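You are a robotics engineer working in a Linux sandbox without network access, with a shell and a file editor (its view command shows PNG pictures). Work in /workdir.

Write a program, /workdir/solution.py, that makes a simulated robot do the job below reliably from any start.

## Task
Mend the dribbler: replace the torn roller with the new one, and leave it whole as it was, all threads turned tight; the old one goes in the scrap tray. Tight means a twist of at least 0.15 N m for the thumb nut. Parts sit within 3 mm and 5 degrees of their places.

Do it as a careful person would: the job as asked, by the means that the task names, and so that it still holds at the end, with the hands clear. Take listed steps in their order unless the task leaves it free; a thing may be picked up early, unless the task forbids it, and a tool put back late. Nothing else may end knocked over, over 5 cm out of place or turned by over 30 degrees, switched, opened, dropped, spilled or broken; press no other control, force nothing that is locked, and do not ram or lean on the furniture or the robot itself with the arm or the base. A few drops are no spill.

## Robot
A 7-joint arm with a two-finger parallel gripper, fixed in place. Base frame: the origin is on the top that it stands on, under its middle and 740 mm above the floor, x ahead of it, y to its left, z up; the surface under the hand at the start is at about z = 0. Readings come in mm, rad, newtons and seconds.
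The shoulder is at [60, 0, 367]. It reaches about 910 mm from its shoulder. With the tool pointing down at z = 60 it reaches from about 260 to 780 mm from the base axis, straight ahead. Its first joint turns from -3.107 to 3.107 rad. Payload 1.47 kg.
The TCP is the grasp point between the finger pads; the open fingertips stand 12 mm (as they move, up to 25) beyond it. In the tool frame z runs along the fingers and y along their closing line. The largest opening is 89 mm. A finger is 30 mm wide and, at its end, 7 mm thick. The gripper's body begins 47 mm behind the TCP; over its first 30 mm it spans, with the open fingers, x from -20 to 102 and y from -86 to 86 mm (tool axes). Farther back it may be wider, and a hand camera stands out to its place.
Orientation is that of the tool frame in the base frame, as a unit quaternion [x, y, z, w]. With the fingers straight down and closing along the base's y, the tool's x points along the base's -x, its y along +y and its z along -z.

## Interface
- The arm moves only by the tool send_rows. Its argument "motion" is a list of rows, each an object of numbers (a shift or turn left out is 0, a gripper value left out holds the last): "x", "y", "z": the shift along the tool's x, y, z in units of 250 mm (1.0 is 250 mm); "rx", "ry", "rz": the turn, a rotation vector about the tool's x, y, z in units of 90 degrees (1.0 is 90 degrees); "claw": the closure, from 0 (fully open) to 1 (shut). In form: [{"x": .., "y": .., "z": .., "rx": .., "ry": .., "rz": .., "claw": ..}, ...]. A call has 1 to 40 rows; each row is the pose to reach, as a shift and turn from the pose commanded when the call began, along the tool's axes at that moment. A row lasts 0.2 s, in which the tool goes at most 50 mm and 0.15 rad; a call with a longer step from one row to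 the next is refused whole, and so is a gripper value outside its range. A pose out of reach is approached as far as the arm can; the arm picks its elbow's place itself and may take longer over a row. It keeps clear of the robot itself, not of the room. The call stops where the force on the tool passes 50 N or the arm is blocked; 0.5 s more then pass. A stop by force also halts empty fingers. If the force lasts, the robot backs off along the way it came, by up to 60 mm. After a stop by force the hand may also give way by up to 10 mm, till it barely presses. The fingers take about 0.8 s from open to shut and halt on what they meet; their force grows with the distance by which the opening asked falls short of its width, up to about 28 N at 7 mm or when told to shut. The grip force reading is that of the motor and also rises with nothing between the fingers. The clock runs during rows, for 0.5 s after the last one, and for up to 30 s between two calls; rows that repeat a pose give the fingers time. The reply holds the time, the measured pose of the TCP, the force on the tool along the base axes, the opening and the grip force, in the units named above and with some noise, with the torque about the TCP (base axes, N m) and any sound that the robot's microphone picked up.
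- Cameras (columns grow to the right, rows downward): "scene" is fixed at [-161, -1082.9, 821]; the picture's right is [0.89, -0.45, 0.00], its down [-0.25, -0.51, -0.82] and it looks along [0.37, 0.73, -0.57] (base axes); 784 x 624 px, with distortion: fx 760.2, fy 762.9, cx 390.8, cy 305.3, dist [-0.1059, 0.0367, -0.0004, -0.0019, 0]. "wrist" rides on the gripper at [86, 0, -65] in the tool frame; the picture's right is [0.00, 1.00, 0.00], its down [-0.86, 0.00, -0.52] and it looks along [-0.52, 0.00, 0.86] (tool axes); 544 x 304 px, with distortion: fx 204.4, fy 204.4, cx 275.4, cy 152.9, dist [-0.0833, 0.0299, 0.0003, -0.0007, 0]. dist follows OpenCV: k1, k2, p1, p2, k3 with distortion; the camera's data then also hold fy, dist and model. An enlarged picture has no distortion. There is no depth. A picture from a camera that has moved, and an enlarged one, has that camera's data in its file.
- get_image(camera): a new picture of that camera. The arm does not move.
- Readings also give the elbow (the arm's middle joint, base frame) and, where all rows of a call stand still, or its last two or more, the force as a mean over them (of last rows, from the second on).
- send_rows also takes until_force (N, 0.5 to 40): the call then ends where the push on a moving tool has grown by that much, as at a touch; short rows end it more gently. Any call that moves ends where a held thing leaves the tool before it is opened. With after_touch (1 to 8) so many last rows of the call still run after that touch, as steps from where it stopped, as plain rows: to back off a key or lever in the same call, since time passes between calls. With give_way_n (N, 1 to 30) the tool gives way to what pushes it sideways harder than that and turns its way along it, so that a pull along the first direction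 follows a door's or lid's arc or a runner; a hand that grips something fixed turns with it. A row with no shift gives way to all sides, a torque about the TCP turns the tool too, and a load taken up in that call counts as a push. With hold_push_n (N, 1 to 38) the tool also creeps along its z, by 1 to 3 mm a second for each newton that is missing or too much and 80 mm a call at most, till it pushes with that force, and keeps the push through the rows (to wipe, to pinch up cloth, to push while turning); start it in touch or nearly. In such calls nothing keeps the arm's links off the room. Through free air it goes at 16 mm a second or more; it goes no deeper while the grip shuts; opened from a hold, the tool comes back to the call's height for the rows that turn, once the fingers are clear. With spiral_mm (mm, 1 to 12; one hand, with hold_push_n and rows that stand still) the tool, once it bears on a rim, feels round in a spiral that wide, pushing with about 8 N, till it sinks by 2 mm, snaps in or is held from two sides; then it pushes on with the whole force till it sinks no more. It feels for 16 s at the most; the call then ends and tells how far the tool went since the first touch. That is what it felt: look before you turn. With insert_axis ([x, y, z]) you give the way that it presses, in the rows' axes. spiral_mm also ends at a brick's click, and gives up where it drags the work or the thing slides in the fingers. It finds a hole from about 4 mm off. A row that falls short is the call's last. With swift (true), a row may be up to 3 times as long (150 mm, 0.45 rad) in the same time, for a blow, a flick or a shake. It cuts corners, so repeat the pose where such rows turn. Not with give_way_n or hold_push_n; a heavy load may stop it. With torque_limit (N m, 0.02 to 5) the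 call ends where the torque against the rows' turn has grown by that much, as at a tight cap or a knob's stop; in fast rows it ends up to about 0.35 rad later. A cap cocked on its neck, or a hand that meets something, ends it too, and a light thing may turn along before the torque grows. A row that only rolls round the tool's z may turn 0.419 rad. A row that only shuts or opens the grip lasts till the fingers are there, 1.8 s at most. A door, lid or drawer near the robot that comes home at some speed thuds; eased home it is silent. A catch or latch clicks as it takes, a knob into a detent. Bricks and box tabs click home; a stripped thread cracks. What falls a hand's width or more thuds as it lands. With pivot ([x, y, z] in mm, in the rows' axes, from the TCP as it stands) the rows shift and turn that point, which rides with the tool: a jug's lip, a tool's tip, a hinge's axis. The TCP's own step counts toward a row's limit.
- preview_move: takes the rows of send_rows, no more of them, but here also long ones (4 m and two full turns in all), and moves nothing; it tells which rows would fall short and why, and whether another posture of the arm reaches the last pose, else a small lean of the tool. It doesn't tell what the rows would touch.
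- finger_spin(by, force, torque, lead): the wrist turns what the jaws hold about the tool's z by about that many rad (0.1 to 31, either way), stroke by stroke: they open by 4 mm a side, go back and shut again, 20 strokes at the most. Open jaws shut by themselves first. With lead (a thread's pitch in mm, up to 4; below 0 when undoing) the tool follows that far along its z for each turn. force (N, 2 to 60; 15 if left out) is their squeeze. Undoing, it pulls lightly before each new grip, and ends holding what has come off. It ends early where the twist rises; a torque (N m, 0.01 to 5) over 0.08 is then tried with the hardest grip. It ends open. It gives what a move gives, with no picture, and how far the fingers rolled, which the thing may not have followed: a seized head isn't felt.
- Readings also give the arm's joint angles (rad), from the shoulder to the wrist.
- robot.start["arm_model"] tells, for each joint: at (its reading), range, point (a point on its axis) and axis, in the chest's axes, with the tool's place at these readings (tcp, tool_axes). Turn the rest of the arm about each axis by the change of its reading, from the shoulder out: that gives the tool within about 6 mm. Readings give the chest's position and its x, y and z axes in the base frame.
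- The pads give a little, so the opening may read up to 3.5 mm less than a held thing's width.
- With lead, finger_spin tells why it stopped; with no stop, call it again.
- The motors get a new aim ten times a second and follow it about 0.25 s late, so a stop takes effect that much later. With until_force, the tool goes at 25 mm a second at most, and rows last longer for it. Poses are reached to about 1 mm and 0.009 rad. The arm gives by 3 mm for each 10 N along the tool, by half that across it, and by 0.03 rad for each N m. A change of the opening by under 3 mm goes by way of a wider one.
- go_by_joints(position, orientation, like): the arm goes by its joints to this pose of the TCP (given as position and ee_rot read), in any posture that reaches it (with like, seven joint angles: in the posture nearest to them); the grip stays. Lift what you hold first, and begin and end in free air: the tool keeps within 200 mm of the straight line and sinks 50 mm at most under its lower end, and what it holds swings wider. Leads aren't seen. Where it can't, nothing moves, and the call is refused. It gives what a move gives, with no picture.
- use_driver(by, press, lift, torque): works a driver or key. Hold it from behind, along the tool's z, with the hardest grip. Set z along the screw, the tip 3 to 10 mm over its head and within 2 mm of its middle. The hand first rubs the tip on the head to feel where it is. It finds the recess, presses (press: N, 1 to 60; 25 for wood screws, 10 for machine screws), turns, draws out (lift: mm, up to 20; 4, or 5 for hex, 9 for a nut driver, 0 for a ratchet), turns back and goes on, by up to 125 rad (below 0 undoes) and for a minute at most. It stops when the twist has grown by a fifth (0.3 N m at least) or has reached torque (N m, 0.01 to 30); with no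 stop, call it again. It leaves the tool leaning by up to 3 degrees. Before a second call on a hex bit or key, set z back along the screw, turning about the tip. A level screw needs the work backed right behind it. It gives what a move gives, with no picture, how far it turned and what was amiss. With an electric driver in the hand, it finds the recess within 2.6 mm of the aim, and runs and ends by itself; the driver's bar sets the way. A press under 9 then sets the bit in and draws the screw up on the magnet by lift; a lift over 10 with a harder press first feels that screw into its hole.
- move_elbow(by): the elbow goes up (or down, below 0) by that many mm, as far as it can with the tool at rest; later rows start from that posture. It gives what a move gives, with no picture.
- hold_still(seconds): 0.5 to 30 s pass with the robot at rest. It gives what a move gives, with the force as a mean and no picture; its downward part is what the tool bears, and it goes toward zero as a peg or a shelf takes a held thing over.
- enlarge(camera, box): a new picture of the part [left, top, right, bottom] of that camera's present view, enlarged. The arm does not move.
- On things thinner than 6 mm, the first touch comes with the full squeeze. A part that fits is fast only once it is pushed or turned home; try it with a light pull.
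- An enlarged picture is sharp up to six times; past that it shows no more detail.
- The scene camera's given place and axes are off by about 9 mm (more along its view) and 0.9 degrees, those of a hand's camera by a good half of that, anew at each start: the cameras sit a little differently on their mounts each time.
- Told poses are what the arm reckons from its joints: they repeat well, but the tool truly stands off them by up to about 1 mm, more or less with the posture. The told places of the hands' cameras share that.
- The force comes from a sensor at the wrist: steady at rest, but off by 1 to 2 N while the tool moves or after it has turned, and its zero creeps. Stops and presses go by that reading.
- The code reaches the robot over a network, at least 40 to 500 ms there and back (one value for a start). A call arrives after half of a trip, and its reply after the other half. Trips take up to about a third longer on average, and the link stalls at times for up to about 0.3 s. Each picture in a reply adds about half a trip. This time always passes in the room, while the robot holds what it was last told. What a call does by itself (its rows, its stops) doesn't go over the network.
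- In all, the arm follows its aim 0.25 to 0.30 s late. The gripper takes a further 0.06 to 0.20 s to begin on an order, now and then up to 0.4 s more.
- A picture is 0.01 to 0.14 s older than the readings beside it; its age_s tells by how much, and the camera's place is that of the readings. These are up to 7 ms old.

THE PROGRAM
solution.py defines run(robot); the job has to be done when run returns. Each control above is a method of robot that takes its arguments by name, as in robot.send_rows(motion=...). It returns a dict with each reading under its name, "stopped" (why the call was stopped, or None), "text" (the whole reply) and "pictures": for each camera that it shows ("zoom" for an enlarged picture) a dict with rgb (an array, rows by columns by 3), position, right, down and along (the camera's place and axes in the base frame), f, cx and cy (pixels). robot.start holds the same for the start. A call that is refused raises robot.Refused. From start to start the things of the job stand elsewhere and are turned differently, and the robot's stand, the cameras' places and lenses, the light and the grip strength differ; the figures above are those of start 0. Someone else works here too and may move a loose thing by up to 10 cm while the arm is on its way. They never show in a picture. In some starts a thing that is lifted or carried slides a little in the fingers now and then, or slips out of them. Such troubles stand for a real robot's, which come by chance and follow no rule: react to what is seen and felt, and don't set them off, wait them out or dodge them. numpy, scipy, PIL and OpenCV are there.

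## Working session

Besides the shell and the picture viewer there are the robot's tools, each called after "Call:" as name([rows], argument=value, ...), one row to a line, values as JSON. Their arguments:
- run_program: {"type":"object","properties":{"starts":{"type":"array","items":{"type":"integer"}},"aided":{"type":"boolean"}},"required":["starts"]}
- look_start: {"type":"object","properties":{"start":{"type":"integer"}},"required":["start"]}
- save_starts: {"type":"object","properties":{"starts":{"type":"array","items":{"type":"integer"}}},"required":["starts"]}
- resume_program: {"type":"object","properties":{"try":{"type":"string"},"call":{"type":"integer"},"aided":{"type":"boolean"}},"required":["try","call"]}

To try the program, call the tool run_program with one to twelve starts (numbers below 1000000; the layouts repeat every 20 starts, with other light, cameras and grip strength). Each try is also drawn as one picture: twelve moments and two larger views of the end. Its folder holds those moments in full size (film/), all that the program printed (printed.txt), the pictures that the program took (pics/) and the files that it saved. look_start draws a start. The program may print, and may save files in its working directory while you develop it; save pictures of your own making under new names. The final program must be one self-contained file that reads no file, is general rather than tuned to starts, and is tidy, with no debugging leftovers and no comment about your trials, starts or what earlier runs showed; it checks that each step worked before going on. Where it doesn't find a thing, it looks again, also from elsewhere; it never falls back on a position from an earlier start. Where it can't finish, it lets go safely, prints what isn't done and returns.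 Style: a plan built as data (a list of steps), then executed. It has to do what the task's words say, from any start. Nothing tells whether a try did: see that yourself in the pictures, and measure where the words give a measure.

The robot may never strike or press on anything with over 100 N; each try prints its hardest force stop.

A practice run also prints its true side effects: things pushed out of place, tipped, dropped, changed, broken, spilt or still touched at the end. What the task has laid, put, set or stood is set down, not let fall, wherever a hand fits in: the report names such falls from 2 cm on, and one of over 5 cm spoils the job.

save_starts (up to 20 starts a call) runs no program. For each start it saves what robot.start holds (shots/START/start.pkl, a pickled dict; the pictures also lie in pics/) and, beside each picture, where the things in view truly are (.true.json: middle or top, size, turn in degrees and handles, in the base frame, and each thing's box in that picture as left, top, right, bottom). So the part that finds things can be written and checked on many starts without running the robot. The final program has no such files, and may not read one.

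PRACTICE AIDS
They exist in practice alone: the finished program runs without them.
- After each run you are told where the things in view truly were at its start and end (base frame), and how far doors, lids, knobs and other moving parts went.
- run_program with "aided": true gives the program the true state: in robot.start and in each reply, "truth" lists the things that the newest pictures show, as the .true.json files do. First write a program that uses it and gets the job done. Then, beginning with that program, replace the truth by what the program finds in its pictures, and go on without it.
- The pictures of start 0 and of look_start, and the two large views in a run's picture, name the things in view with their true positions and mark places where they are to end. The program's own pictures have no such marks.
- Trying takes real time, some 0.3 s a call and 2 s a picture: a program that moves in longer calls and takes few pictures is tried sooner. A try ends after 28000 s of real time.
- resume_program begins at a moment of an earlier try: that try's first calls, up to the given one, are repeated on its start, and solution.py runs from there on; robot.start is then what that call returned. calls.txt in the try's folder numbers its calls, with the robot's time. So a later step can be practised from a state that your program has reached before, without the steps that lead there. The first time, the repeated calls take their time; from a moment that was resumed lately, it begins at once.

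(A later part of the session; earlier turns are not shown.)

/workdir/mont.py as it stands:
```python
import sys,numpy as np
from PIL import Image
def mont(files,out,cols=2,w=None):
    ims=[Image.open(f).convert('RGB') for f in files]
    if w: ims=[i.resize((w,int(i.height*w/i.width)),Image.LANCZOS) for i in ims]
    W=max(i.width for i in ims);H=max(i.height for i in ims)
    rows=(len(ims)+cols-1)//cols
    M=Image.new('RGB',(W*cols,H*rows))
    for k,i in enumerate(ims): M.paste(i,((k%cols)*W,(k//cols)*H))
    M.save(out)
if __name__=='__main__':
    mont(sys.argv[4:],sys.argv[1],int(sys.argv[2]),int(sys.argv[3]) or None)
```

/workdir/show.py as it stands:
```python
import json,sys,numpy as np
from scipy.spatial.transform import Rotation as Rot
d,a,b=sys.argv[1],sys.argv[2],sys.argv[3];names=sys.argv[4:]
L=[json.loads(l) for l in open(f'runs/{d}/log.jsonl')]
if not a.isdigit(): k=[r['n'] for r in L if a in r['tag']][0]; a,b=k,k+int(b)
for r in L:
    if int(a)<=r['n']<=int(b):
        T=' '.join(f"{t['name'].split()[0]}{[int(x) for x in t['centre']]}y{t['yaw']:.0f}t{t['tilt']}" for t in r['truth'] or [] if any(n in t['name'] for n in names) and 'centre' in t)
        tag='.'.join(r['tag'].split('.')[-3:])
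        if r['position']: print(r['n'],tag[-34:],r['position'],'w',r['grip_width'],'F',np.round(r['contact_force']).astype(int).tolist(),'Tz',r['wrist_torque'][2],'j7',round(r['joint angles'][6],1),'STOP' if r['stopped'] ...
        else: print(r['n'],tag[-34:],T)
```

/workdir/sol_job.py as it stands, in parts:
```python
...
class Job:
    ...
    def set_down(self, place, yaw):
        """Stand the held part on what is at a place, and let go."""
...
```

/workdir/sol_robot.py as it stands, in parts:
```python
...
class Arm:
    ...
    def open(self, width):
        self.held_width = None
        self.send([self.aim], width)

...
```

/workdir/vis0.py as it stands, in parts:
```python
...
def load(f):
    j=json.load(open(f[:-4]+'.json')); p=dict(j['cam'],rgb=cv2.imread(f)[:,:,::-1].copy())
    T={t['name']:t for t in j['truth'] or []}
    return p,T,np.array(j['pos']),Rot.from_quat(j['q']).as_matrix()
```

View /workdir/start0/pics/000_scene.png

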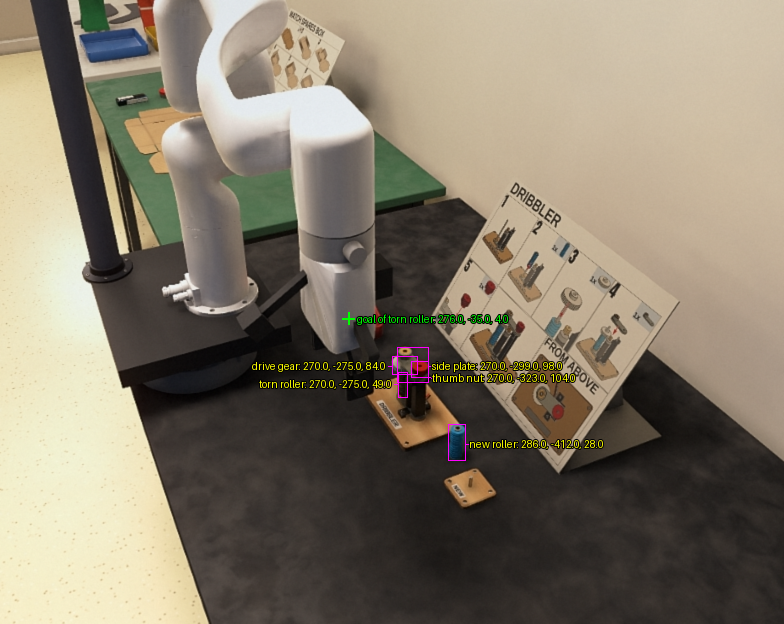

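```bash
cd /workdir; python3 show.py 014_start117 138 181 torn | cut -c1-190; python3 - <<'E'
import json,glob
for i in range(20):
    for f in glob.glob(f'shots/{i}/pics/*scene*.true.json'):
        T=json.load(open(f))
        T=T if isinstance(T,list) else T.get('things',T)
        print(i,[(t['name'],[int(x) for x in t.get('centre',t.get('top',[0]))]) for t in T if 'new' in t['name']])
E
```

```text
138 scrap.take.travel [456.4, -73.5, 154.9] w 36.0 F [0, 0, 0] Tz 0.01 j7 0.6  torn[456, -74, 49]y-45t0 
139 scrap.take.to_height [456.4, -74.0, 108.7] w 36.0 F [0, 0, 0] Tz 0.0 j7 0.7  torn[456, -74, 49]y-45t0 
140 take.feel_to.to_height [457.2, -74.0, 79.8] w 36.0 F [0, 0, 0] Tz 0.0 j7 0.7  torn[456, -74, 49]y-45t0 
141 scrap.take.grip [457.2, -74.0, 79.9] w 20.0 F [0, 0, 0] Tz -0.01 j7 0.7  torn[456, -74, 49]y-45t0 
142 take.lift.to_height [456.4, -73.9, 167.1] w 20.0 F [0, 0, 0] Tz 0.0 j7 0.6  torn[455, -74, 136]y-45t0 
143 take.lift.to_height [456.1, -73.1, 189.2] w 20.0 F [0, 0, 0] Tz 0.0 j7 0.6  torn[455, -73, 158]y-45t0 
144 search.view_from_above.travel [380.5, 28.3, 266.4] w 0.0 F [1, 1, 2] Tz 0.0 j7 0.0 STOP torn[436, -45, 40]y-27t0 ['heard: thud']
145 recover.open [379.1, 27.1, 264.6] w 32.0 F [0, 0, 0] Tz 0.0 j7 0.1  torn[436, -45, 40]y-27t0 
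146 take.approach.travel [379.1, 26.6, 154.1] w 36.0 F [0, 0, 0] Tz 0.0 j7 -0.1  torn[436, -45, 40]y-27t0 
147 approach.sight.zoom torn[436, -45, 40]y-27t0
148 search.view_from_above.travel [378.6, 26.6, 298.0] w 36.0 F [0, 0, 0] Tz 0.0 j7 -0.1  torn[436, -45, 40]y-27t0 
149 search.view_from_above.look torn[436, -45, 40]y-27t0
150 part_in.sight.zoom torn[436, -45, 40]y-27t0
151 part_in.sight.zoom torn[436, -45, 40]y-27t0
152 take.approach.travel [433.2, -51.4, 154.1] w 36.0 F [0, -1, -1] Tz 0.01 j7 0.0  torn[436, -45, 40]y-27t0 
153 approach.sight.zoom torn[436, -45, 40]y-27t0
154 scrap.take.approach [428.5, -45.4, 97.0] w 36.0 F [0, 0, 0] Tz 0.01 j7 0.1  torn[436, -45, 40]y-27t0 
155 approach.sight.zoom torn[436, -45, 40]y-27t0
156 scrap.take.approach [426.4, -44.3, 96.6] w 36.0 F [0, 0, 0] Tz 0.0 j7 0.1  torn[436, -45, 40]y-27t0 
157 take.feel_to.to_height [425.8, -44.2, 57.3] w 36.0 F [0, 0, 0] Tz 0.0 j7 0.1  torn[436, -45, 40]y-27t0 
158 scrap.take.grip [425.8, -44.2, 57.3] w 20.0 F [0, 0, 0] Tz 0.0 j7 0.1  torn[436, -46, 40]y-27t0 
159 take.sight.zoom torn[436, -46, 40]y-27t0
160 take.lift.to_height [425.6, -43.6, 187.7] w 20.0 F [0, 0, 0] Tz -0.01 j7 0.0  torn[436, -45, 170]y-27t1 
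161 search.view_from_above.travel [343.6, 70.2, 298.0] w 20.0 F [0, 0, 0] Tz -0.01 j7 -0.2  torn[354, 72, 280]y-5t1 
162 search.view_from_above.look torn[354, 72, 281]y-5t1
163 scrap.set_down.travel [340.2, 67.3, 187.1] w 20.0 F [0, 0, 0] Tz 0.0 j7 -0.1  torn[350, 69, 170]y-5t1 
164 scrap.set_down.to_height [341.2, 67.6, 94.8] w 20.0 F [0, 0, 0] Tz 0.0 j7 0.0  torn[351, 69, 78]y-5t1 
165 set_down.feel_to.to_height [340.9, 66.4, 51.1] w 20.0 F [0, 0, 0] Tz 0.0 j7 0.3  torn[351, 68, 34]y-5t1 
166 recover.to_height [340.4, 67.7, 187.7] w 20.0 F [0, 0, 0] Tz -0.01 j7 -0.2  torn[351, 69, 170]y-5t1 
167 search.view_from_above.travel [341.4, 70.9, 298.6] w 20.0 F [0, 0, 0] Tz 0.0 j7 -0.2  torn[351, 73, 281]y-5t1 
168 search.view_from_above.look torn[352, 73, 281]y-5t1
169 scrap.set_down.travel [340.4, 67.3, 187.4] w 20.0 F [0, 0, 0] Tz 0.01 j7 -0.2  torn[350, 69, 170]y-5t1 
170 scrap.set_down.to_height [340.8, 66.7, 94.8] w 20.0 F [0, 0, 0] Tz 0.0 j7 0.0  torn[351, 69, 77]y-5t1 
171 set_down.feel_to.to_height [340.8, 66.5, 51.8] w 20.0 F [0, 0, 0] Tz 0.0 j7 0.4  torn[351, 69, 35]y-5t1 
172 recover.to_height [340.3, 66.9, 187.7] w 20.0 F [0, 0, 0] Tz 0.0 j7 -0.2  torn[351, 69, 170]y-5t1 
173 search.view_from_above.travel [341.3, 70.3, 298.2] w 20.0 F [0, 0, 0] Tz 0.01 j7 -0.2  torn[351, 72, 280]y-5t1 
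174 search.view_from_above.look torn[352, 72, 281]y-5t1
175 scrap.set_down.travel [340.9, 67.6, 187.6] w 20.0 F [0, 0, 0] Tz 0.0 j7 -0.2  torn[351, 69, 170]y-5t1 
176 scrap.set_down.to_height [340.5, 66.8, 94.9] w 20.0 F [0, 0, 0] Tz 0.0 j7 0.1  torn[351, 69, 78]y-5t1 
177 set_down.feel_to.to_height [340.4, 66.6, 51.7] w 20.0 F [0, 0, 0] Tz 0.0 j7 0.5  torn[350, 69, 35]y-5t1 
178 recover.to_height [340.2, 67.3, 187.7] w 20.0 F [0, 0, -1] Tz 0.0 j7 -0.3  torn[350, 69, 170]y-5t1 
179 give_up.set_down.travel [278.3, -201.4, 188.0] w 20.0 F [0, 0, 0] Tz 0.0 j7 -0.1  torn[286, -209, 171]y-61t0 
180 give_up.set_down.to_height [279.5, -201.0, 72.8] w 20.0 F [0, 0, 0] Tz 0.01 j7 0.1  torn[287, -208, 55]y-61t0 
181 set_down.feel_to.to_height [278.3, -200.9, 48.8] w 20.0 F [0, 0, 0] Tz 0.0 j7 0.2  torn[286, -208, 32]y-61t0 
0 [('new roller', [286, -412, 28])]
1 [('new roller', [430, -73, 28])]
2 [('new roller', [294, -248, 28])]
3 [('new roller', [422, -195, 28])]
4 [('new roller', [468, 157, 28])]
5 [('new roller', [431, -187, 28])]
6 [('new roller', [539, -274, 28])]
7 [('new roller', [371, -68, 28])]
8 [('new roller', [194, -470, 28])]
9 [('new roller', [739, -339, 28])]
10 [('new roller', [82, -473, 28])]
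11 [('new roller', [550, -344, 28])]
12 [('new roller', [515, -347, 28])]
13 [('new roller', [611, -77, 28])]
14 [('new roller', [452, -31, 28])]
15 [('new roller', [547, -60, 28])]
16 [('new roller', [648, -145, 28])]
17 [('new roller', [320, -121, 28])]
18 [('new roller', [341, -194, 28])]
19 [('new roller', [432, 123, 28])]
```

```bash
cd /workdir; head -12 runs/014_start117/match.txt; python3 mont.py /tmp/m.png 2 640 runs/014_start117/p002*.png runs/014_start117/p003*.png runs/014_start117/p006*.png runs/014_start117/p007*.png runs/014_start117/p011*.png runs/014_start117/p012*.png; python3 show.py 014_start117 1 12 nut plate | cut -c1-200
```

```text
3 72 near [495. -95.  96.] d [-0.5  0.1] yaw 0.0 q 0.93
7 72 near [503.4 -97.8  96. ] d [-10.2  -9. ] yaw 0.0 q 0.50
12 72 near [503.4 -97.8  96. ] d [-10.1  -9. ] yaw 0.0 q 0.51
17 72 near [ 492.9 -106.3   96. ] d [ 0.6 -0.3] yaw 0.0 q 0.73
17 80 near [458.9 -72.3  91. ] d [-0.2  0.8] yaw 0.0 q 0.87
17 72 near [ 492.7 -106.1   96. ] d [-0.1  0. ] yaw 0.0 q 0.70
17 80 near [458.9 -72.   91. ] d [-0.1  0.1] yaw 0.0 q 0.84
26 72 near [ 492.6 -106.1   96. ] d [1.2 0.4] yaw 0.0 q 0.70
26 80 near [458.9 -72.   91. ] d [1.2 0.4] yaw 0.0 q 0.85
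26 72 near [ 492.6 -106.1   96. ] d [-5.9  0.7] yaw 0.0 q 0.82
26 80 near [458.9 -72.   91. ] d [-6.1  0.6] yaw 0.0 q 0.70
26 72 near [ 492.6 -106.1   96. ] d [1.5 0.2] yaw 0.0 q 0.79
1 find_dribbler.to_height [389.0, 174.0, 399.9] w 88.8 F [0, 0, 0] Tz -0.01 j7 -2.5  side[473, -91, 98]y-45t0 thumb[490, -108, 104]y-45t0 
2 find_dribbler.look side[473, -91, 98]y-45t0 thumb[490, -108, 104]y-45t0
3 ind_dribbler.confirm_dribbler.zoom side[473, -91, 98]y-45t0 thumb[490, -108, 104]y-45t0
4 measure_dribbler.to_height [389.2, 174.1, 399.9] w 88.8 F [0, 0, 0] Tz -0.01 j7 -2.5  side[473, -91, 98]y-45t0 thumb[490, -108, 104]y-45t0 
5 measure_dribbler.swing [477.9, -78.4, 399.9] w 88.8 F [0, 0, 0] Tz -0.01 j7 0.0  side[473, -91, 98]y-45t0 thumb[490, -108, 104]y-45t0 
6 measure_dribbler.look side[473, -91, 98]y-45t0 thumb[490, -108, 104]y-45t0
7 ure_dribbler.confirm_dribbler.zoom side[473, -91, 98]y-45t0 thumb[490, -108, 104]y-45t0
8 recover.open [477.9, -78.0, 400.0] w 88.8 F [0, 0, 0] Tz 0.01 j7 0.0  side[473, -91, 98]y-45t0 thumb[490, -108, 104]y-45t0 
9 measure_dribbler.to_height [477.9, -78.0, 400.0] w 88.8 F [0, 0, 0] Tz 0.0 j7 0.0  side[473, -91, 98]y-45t0 thumb[490, -108, 104]y-45t0 
10 measure_dribbler.swing [477.9, -78.0, 400.0] w 88.8 F [0, 0, 0] Tz 0.01 j7 0.0  side[473, -91, 98]y-45t0 thumb[490, -108, 104]y-45t0 
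11 measure_dribbler.look side[473, -91, 98]y-45t0 thumb[490, -108, 104]y-45t0
12 ure_dribbler.confirm_dribbler.zoom side[473, -91, 98]y-45t0 thumb[490, -108, 104]y-45t0
```

View /tmp/m.png

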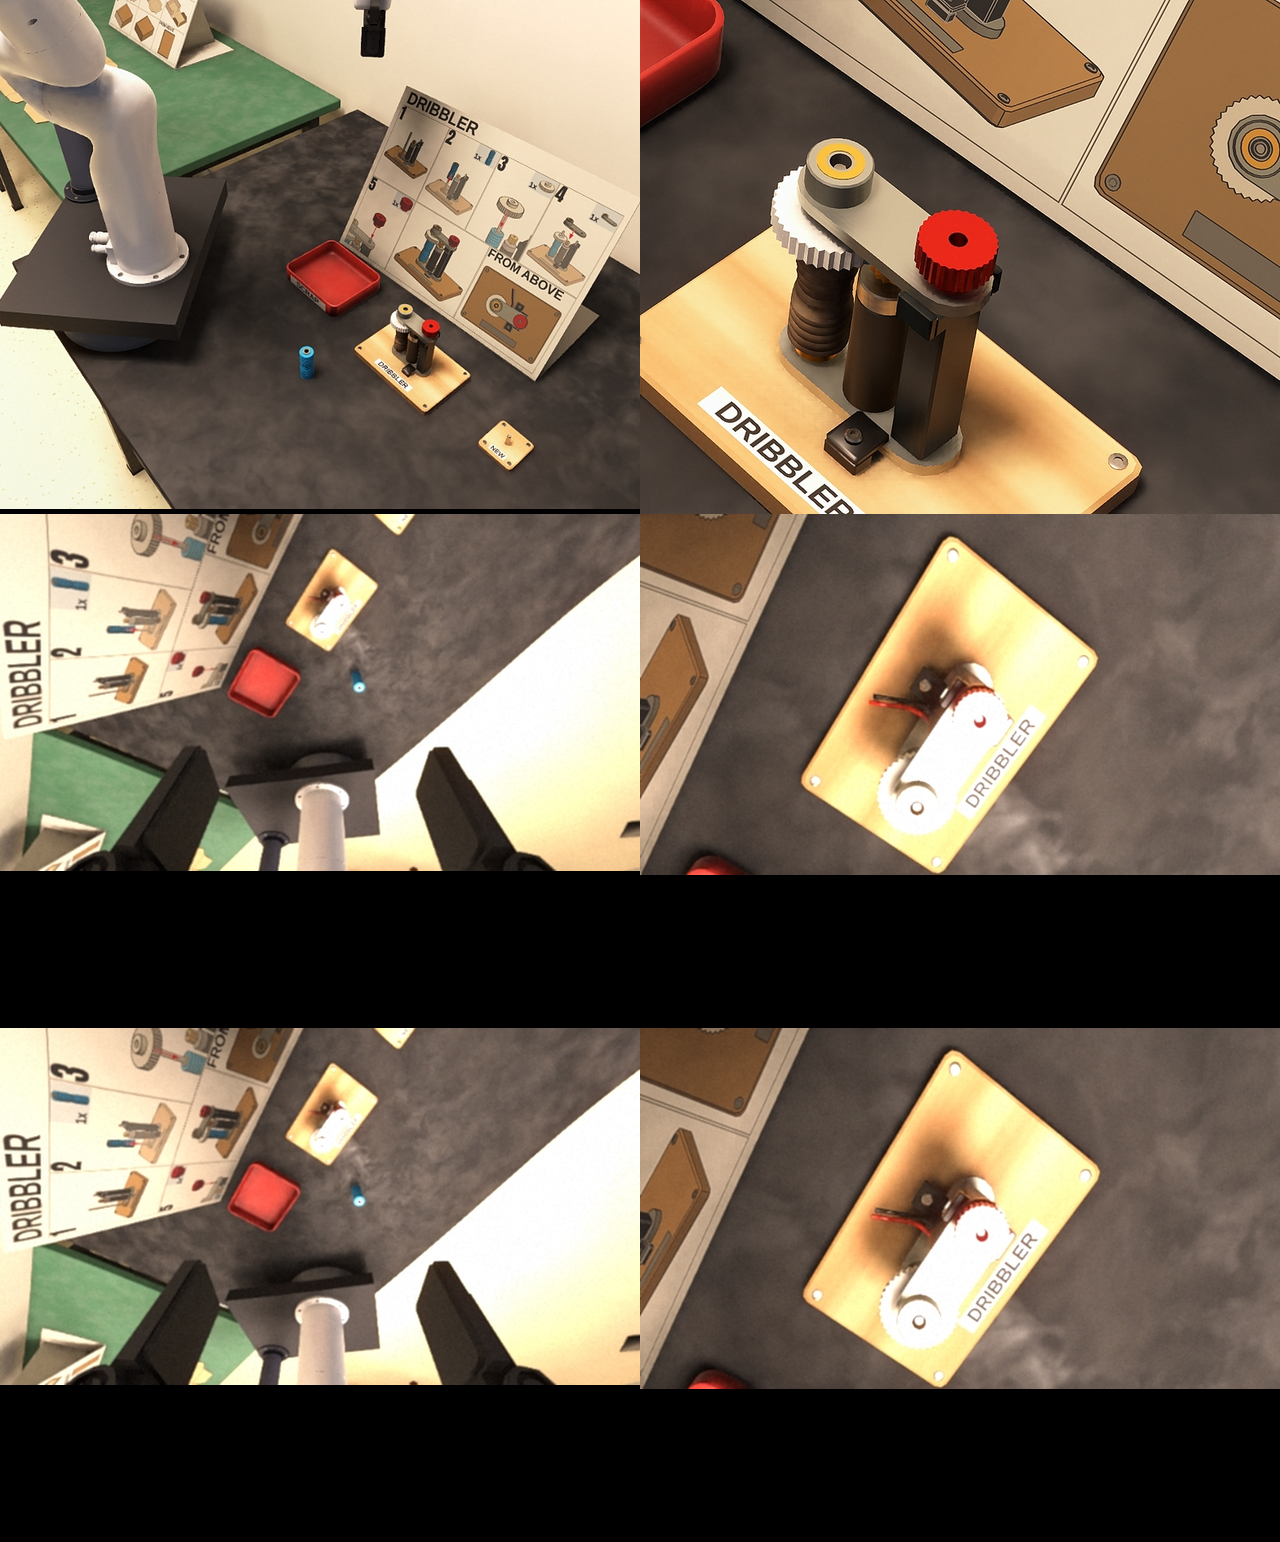

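```bash
cd /workdir; cat > slips.py <<'E'
import json,glob,sys,numpy as np
for d in sorted(sum([glob.glob(a) for a in sys.argv[1:]],[])):
    try: L=[json.loads(l) for l in open(d+'/log.jsonl')]
    except: continue
    prev=None
    for r in L:
        if r['stopped'] and 'left the tool' in r['stopped']:
            T={t['name']:t for t in r['truth'] or [] if 'centre' in t}; P={t['name']:t for t in prev['truth'] or [] if 'centre' in t}
            mv=[(k,[int(x) for x in P[k]['centre']],[int(x) for x in T[k]['centre']],T[k]['tilt']) for k in T if k in P and np.linalg.norm(np.subtract(T[k]['centre'],P[k]['centre']))>3]
            print(d[5:],r['n'],r['tag'][-40:],'t',r['time'],'from',np.round(prev['position']).tolist(),'stop',np.round(r['position']).tolist(),mv)
        if r['position']: prev=r
E
python3 slips.py 'runs/0*'
```

```text
013_start19 270 start_nut.bring.travel.<genexpr> t 358.4 from [377.0, 334.0, 160.0] stop [411.0, 285.0, 160.0] [('thumb nut', [377, 334, 139], [416, 308, 8], 0)]
014_start103 184 fit.bring.travel t 285.5 from [429.0, -287.0, 155.0] stop [421.0, -71.0, 155.0] [('drive gear', [429, -287, 136], [424, -166, 7], 0)]
014_start117 144 scrap.search.view_from_above.travel t 258.7 from [456.0, -73.0, 189.0] stop [380.0, 28.0, 266.0] [('torn roller', [455, -73, 158], [436, -45, 40], 0)]
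```

```bash
cd /workdir; python3 - <<'E'
import json,numpy as np
for d in ('014_start108',):
    L=[json.loads(l) for l in open(f'runs/{d}/log.jsonl')]
    on=False
    for r in L:
        if 'scrap' in r['tag']: on=True
        if 'fit' in r['tag']: on=False
        if on and r['position']: print(r['n'],r['tag'][-30:],r['position'],np.round(r['joint angles'],2).tolist(),r['stopped'] or '')
import glob
for d in sorted(glob.glob('runs/01[34]*')):
    L=[json.loads(l) for l in open(f'{d}/log.jsonl')]
    R=[r for r in L if r['tag'].startswith('scrap.set_down.feel')]
    if R: r=R[-1]; print(d[5:],np.round(np.hypot(*r['position'][:2])),np.round(r['joint angles'],2).tolist())
E
```

```text
132 scrap.take.travel.to_height [-21.8, -281.8, 154.4] [-2.42, -0.27, 0.63, 2.86, 0.32, 0.52, -0.22] 
133 scrap.take.travel [169.6, -325.0, 154.8] [-2.23, -0.13, 1.02, 2.7, 0.21, 0.52, 0.18] 
134 scrap.take.to_height [169.5, -325.3, 108.4] [-2.29, 0.19, 0.96, 2.69, -0.45, 0.37, 0.66] 
135 scrap.take.feel_to.to_height [170.1, -324.8, 80.2] [-2.09, 0.31, 0.71, 2.66, -0.7, 0.32, 0.85] 
136 scrap.take.grip [170.0, -324.8, 80.2] [-2.1, 0.31, 0.72, 2.66, -0.7, 0.32, 0.84] 
137 scrap.take.lift.to_height [170.1, -325.2, 167.4] [-2.26, -0.21, 1.06, 2.68, 0.33, 0.58, 0.09] 
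138 scrap.take.lift.to_height [169.6, -324.7, 189.3] [-2.21, -0.31, 1.01, 2.66, 0.42, 0.69, 0.02] 
139 .search.view_from_above.travel [209.5, -212.0, 299.6] [-1.67, -0.92, 0.61, 2.72, 0.5, 1.27, -0.46] 
141 scrap.set_down.travel [191.4, -187.8, 188.9] [-1.58, -0.83, 0.78, 3.0, 0.7, 0.93, -0.5] 
142 scrap.set_down.to_height [192.2, -187.7, 98.6] [-1.45, -0.17, 0.66, 3.07, 0.47, 0.23, -0.3] 
143 rap.set_down.feel_to.to_height [191.8, -187.8, 86.2] [-1.53, -0.08, 0.7, 3.07, 0.36, 0.14, -0.23] stopped in row 5: the arm was blocked (arm near the robot's body); the commanded pose is now the measured one
144 recover.to_height [191.7, -188.0, 188.8] [-1.37, -0.72, 0.53, 3.02, 0.47, 0.83, -0.33] 
145 .search.view_from_above.travel [209.3, -212.7, 300.2] [-1.44, -0.82, 0.42, 2.73, 0.33, 1.2, -0.3] 
147 scrap.set_down.travel [191.8, -188.3, 189.5] [-1.37, -0.73, 0.52, 3.02, 0.47, 0.83, -0.33] 
148 scrap.set_down.to_height [191.2, -187.3, 98.3] [-1.45, -0.17, 0.65, 3.07, 0.46, 0.23, -0.3] 
149 rap.set_down.feel_to.to_height [191.4, -187.8, 62.9] [-1.37, 0.13, 0.16, 3.0, -0.84, 0.03, 0.59] stopped in row 11: the force on the tool changed by as much as was asked; the commanded pose now lies on the row's line, as far along as the tool got
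150 scrap.set_down.open [191.4, -187.8, 62.8] [-1.36, 0.13, 0.15, 3.0, -0.85, 0.02, 0.59] 
151 scrap.set_down.to_height [191.2, -188.1, 110.3] [-1.2, -0.24, 0.34, 3.09, 0.29, 0.29, -0.18] 
152 ew_from_above.travel.to_height [191.8, -187.8, 155.2] [-1.18, -0.52, 0.31, 3.08, 0.28, 0.58, -0.18] 
153 .search.view_from_above.travel [208.5, -213.0, 299.8] [-1.39, -0.8, 0.37, 2.74, 0.29, 1.19, -0.27] 
013_start0 300.0 [-0.66, 0.15, 0.26, 2.97, -0.83, 0.05, 0.58]
013_start16 406.0 [-0.17, 0.29, 0.12, 2.68, -0.19, 0.18, 0.14]
013_start19 701.0 [0.45, 0.9, 0.19, 1.56, -0.27, 0.55, 0.17]
013_start9 321.0 [-0.22, 0.15, 0.02, 2.95, -0.02, 0.04, 0.0]
014_start101 315.0 [-0.49, 0.16, 0.2, 2.95, -0.59, 0.05, 0.42]
014_start103 316.0 [0.01, 0.17, 0.28, 2.92, -0.68, 0.08, 0.48]
014_start106 352.0 [-0.02, 0.2, 0.1, 2.85, -0.19, 0.09, 0.13]
014_start108 268.0 [-1.37, 0.13, 0.16, 3.0, -0.84, 0.03, 0.59]
014_start111 370.0 [-0.43, 0.24, -0.03, 2.78, 0.06, 0.13, -0.05]
014_start112 318.0 [-0.82, 0.18, -0.09, 2.89, 0.2, 0.08, -0.14]
014_start113 368.0 [-0.1, 0.22, -0.05, 2.8, 0.1, 0.12, -0.07]
014_start117 347.0 [-0.08, 0.26, 0.15, 2.82, -0.64, 0.07, 0.46]
014_start124 269.0 [0.46, 0.12, 0.08, 3.01, -0.89, 0.01, 0.62]
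014_start138 260.0 [1.86, -0.56, -1.89, 2.97, -1.61, 0.52, 1.05]
014_start139 702.0 [0.63, 0.89, -0.02, 1.56, 0.04, 0.54, -0.02]
014_start147 315.0 [-0.47, 0.15, -0.01, 2.96, 0.08, 0.04, -0.05]
```

```bash
cd /workdir; cat > moved.py <<'E'
import json,glob,sys,numpy as np
for d in sorted(sum([glob.glob(a) for a in sys.argv[1:]],[])):
    try: L=[json.loads(l) for l in open(d+'/log.jsonl')]
    except: continue
    last={}; pos=None; ppos=None
    for r in L:
        if r['position']: ppos,pos=pos,np.array(r['position'])
        for t in r['truth'] or []:
            if 'centre' not in t: continue
            c=np.array(t['centre'],float); k=t['name']
            if k in last:
                c0,p0=last[k]
                if np.linalg.norm(c-c0)>4 and abs(c[2]-c0[2])<2 and c[2]<45:
                    print(d[5:],r['n'],r['tag'][-44:],k,c0.astype(int).tolist(),'->',c.astype(int).tolist(),'tcp',None if p0 is None else p0.astype(int).tolist(),pos.astype(int).tolist())
            last[k]=(c,pos)
E
python3 moved.py 'runs/0*'; python3 - <<'E'
import json
L=[json.loads(l) for l in open('/workdir/runs/014_start117/log.jsonl')]
print([ (t['name'],list(t)) for t in L[40]['truth']])
E
```

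```text
012_start18 138 top_driv drive gear [337, -280, 7] -> [349, -335, 7] tcp [336, -279, 99] [336, -279, 24]
012_start4 138 top_driv drive gear [486, 60, 7] -> [479, -2, 7] tcp [485, 59, 100] [485, 59, 25]
013_start16 188 fit.bring.take.approach.<genexpr> side plate [321, -192, 8] -> [303, -179, 8] tcp [316, -186, 154] [317, -186, 57]
013_start16 189 fit.bring.take.approach.sight.zoom side plate [303, -179, 8] -> [271, -155, 8] tcp [317, -186, 57] [317, -186, 57]
013_start16 190 h.view_from_above.travel.to_height.<genexpr> side plate [271, -155, 8] -> [257, -144, 8] tcp [317, -186, 57] [317, -187, 155]
013_start19 139 scrap.set_down.open torn roller [596, 376, 33] -> [599, 379, 32] tcp [592, 374, 62] [592, 374, 62]
014_start103 169 fit.bring.take.approach drive gear [353, -239, 7] -> [430, -287, 7] tcp [351, -239, 154] [352, -238, 54]
014_start112 185 fit.bring.take.approach side plate [401, -418, 8] -> [365, -445, 8] tcp [397, -414, 154] [396, -413, 56]
014_start112 186 fit.bring.take.approach.sight.zoom side plate [365, -445, 8] -> [354, -452, 8] tcp [396, -413, 56] [396, -413, 56]
014_start112 187 oach.search.view_from_above.travel.to_height side plate [354, -452, 8] -> [341, -462, 8] tcp [396, -413, 56] [395, -413, 155]
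014_start139 143 scrap.set_down.open torn roller [597, 375, 33] -> [601, 378, 32] tcp [594, 372, 63] [594, 372, 63]
[('new roller', ['name', 'centre', 'size', 'yaw', 'tilt', 'foot_top_z']), ('drive gear', ['name', 'centre', 'size', 'yaw', 'tilt', 'foot_top_z']), ('side plate', ['name', 'centre', 'size', 'yaw', 'tilt', 'foot_top_z']), ('thumb nut', ['name', 'centre', 'size', 'yaw', 'tilt', 'foot_top_z']), ('torn roller', ['name', 'centre', 'size', 'yaw', 'tilt', 'foot_top_z']), ('scrap tray', ['name', 'top', 'size', 'yaw']), ('leaflet', ['name', 'centre', 'size', 'yaw', 'tilt', 'foot_top_z']), ('scrap tray', ['name', 'centre', 'size', 'yaw', 'tilt', 'foot_top_z'])]
```

```bash
cd /workdir; python3 show.py 014_start139 134 147 torn scrap| cut -c1-220; python3 show.py 013_start19 133 141 torn scrap| cut -c1-220
```

```text
134 take.feel_to.to_height [492.5, 251.3, 80.1] w 36.0 F [0, 0, 0] Tz 0.01 j7 -0.3  torn[491, 251, 49]y-135t0 scrap[602, 379, 15]y-172t0 
135 scrap.take.grip [492.3, 251.2, 80.0] w 19.9 F [0, 0, 0] Tz 0.0 j7 -0.3  torn[491, 251, 49]y-134t1 scrap[602, 379, 15]y-172t0 
136 take.lift.to_height [492.2, 251.0, 167.5] w 19.9 F [0, 0, 0] Tz -0.01 j7 -0.3  torn[491, 251, 136]y-134t0 scrap[602, 379, 15]y-172t0 
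137 take.lift.to_height [492.2, 251.2, 189.0] w 19.9 F [0, 0, 0] Tz -0.01 j7 -0.3  torn[491, 251, 158]y-134t0 scrap[602, 379, 15]y-172t0 
138 search.view_from_above.travel [552.2, 343.9, 299.7] w 19.9 F [0, 0, 0] Tz -0.02 j7 -0.0  torn[555, 346, 269]y-144t9 scrap[602, 379, 15]y-172t0 
139 search.view_from_above.look torn[555, 346, 269]y-144t9 scrap[602, 379, 15]y-172t0
140 scrap.set_down.travel [594.3, 373.4, 188.8] w 19.9 F [0, 0, 0] Tz -0.01 j7 -0.0  torn[597, 376, 158]y-144t9 scrap[602, 379, 15]y-172t0 
141 scrap.set_down.to_height [594.7, 373.3, 97.5] w 19.9 F [0, 0, 0] Tz 0.0 j7 -0.0  torn[598, 376, 67]y-144t9 scrap[602, 379, 15]y-172t0 
142 set_down.feel_to.to_height [594.4, 372.9, 63.1] w 19.9 F [0, 0, 0] Tz 0.0 j7 -0.0 STOP torn[597, 375, 33]y-144t9 scrap[604, 380, 15]y-172t0 
143 scrap.set_down.open [594.4, 372.8, 63.0] w 36.0 F [0, 0, 0] Tz 0.0 j7 -0.0  torn[601, 378, 32]y-144t0 scrap[604, 380, 15]y-172t0 
144 scrap.set_down.to_height [594.3, 372.6, 110.0] w 36.0 F [0, 0, 0] Tz 0.0 j7 -0.0  torn[601, 378, 32]y-144t0 scrap[604, 380, 15]y-172t0 
145 view_from_above.travel.to_height [593.4, 372.2, 154.3] w 36.0 F [0, 0, -1] Tz -0.01 j7 -0.0  torn[601, 378, 32]y-144t0 scrap[604, 380, 15]y-172t0 
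146 search.view_from_above.travel [551.5, 343.7, 299.4] w 36.0 F [-1, 0, 0] Tz -0.01 j7 -0.0  torn[601, 378, 32]y-144t0 scrap[604, 380, 15]y-172t0 
147 search.view_from_above.look torn[601, 378, 32]y-144t0 scrap[604, 380, 15]y-172t0
133 lift.to_height.<genexpr> [492.4, 251.4, 188.3] w 19.9 F [0, 0, 0] Tz 0.0 j7 -0.2  torn[492, 251, 158]y-135t0 scrap[602, 379, 15]y-172t0 
134 view_from_above.travel.<genexpr> [553.5, 341.8, 299.4] w 19.9 F [0, 0, -1] Tz 0.0 j7 0.1  torn[556, 344, 269]y-145t9 scrap[602, 379, 15]y-172t0 
135 search.view_from_above.look torn[556, 344, 269]y-145t9 scrap[602, 379, 15]y-172t0
136 set_down.travel.<genexpr> [592.9, 373.8, 187.9] w 19.9 F [0, 0, 0] Tz 0.0 j7 0.1  torn[596, 376, 158]y-145t9 scrap[602, 379, 15]y-172t0 
137 set_down.to_height.<genexpr> [593.0, 374.1, 96.5] w 19.9 F [0, 1, 0] Tz -0.01 j7 0.2  torn[596, 376, 66]y-145t9 scrap[602, 379, 15]y-172t0 
138 feel_to.to_height.<genexpr> [592.6, 374.1, 62.8] w 19.9 F [0, 0, 0] Tz 0.01 j7 0.2 STOP torn[596, 376, 33]y-145t9 scrap[603, 380, 15]y-172t0 
139 scrap.set_down.open [592.5, 374.1, 62.7] w 35.9 F [0, 0, 0] Tz 0.0 j7 0.2  torn[599, 379, 32]y-145t0 scrap[603, 380, 15]y-172t0 
140 set_down.to_height.<genexpr> [592.7, 374.4, 110.0] w 35.9 F [0, 0, 0] Tz 0.01 j7 0.2  torn[599, 379, 32]y-145t0 scrap[603, 380, 15]y-172t0 
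141 travel.to_height.<genexpr> [592.6, 373.8, 155.0] w 35.9 F [0, 0, 0] Tz -0.01 j7 0.1  torn[599, 379, 32]y-145t0 scrap[603, 380, 15]y-172t0 
```

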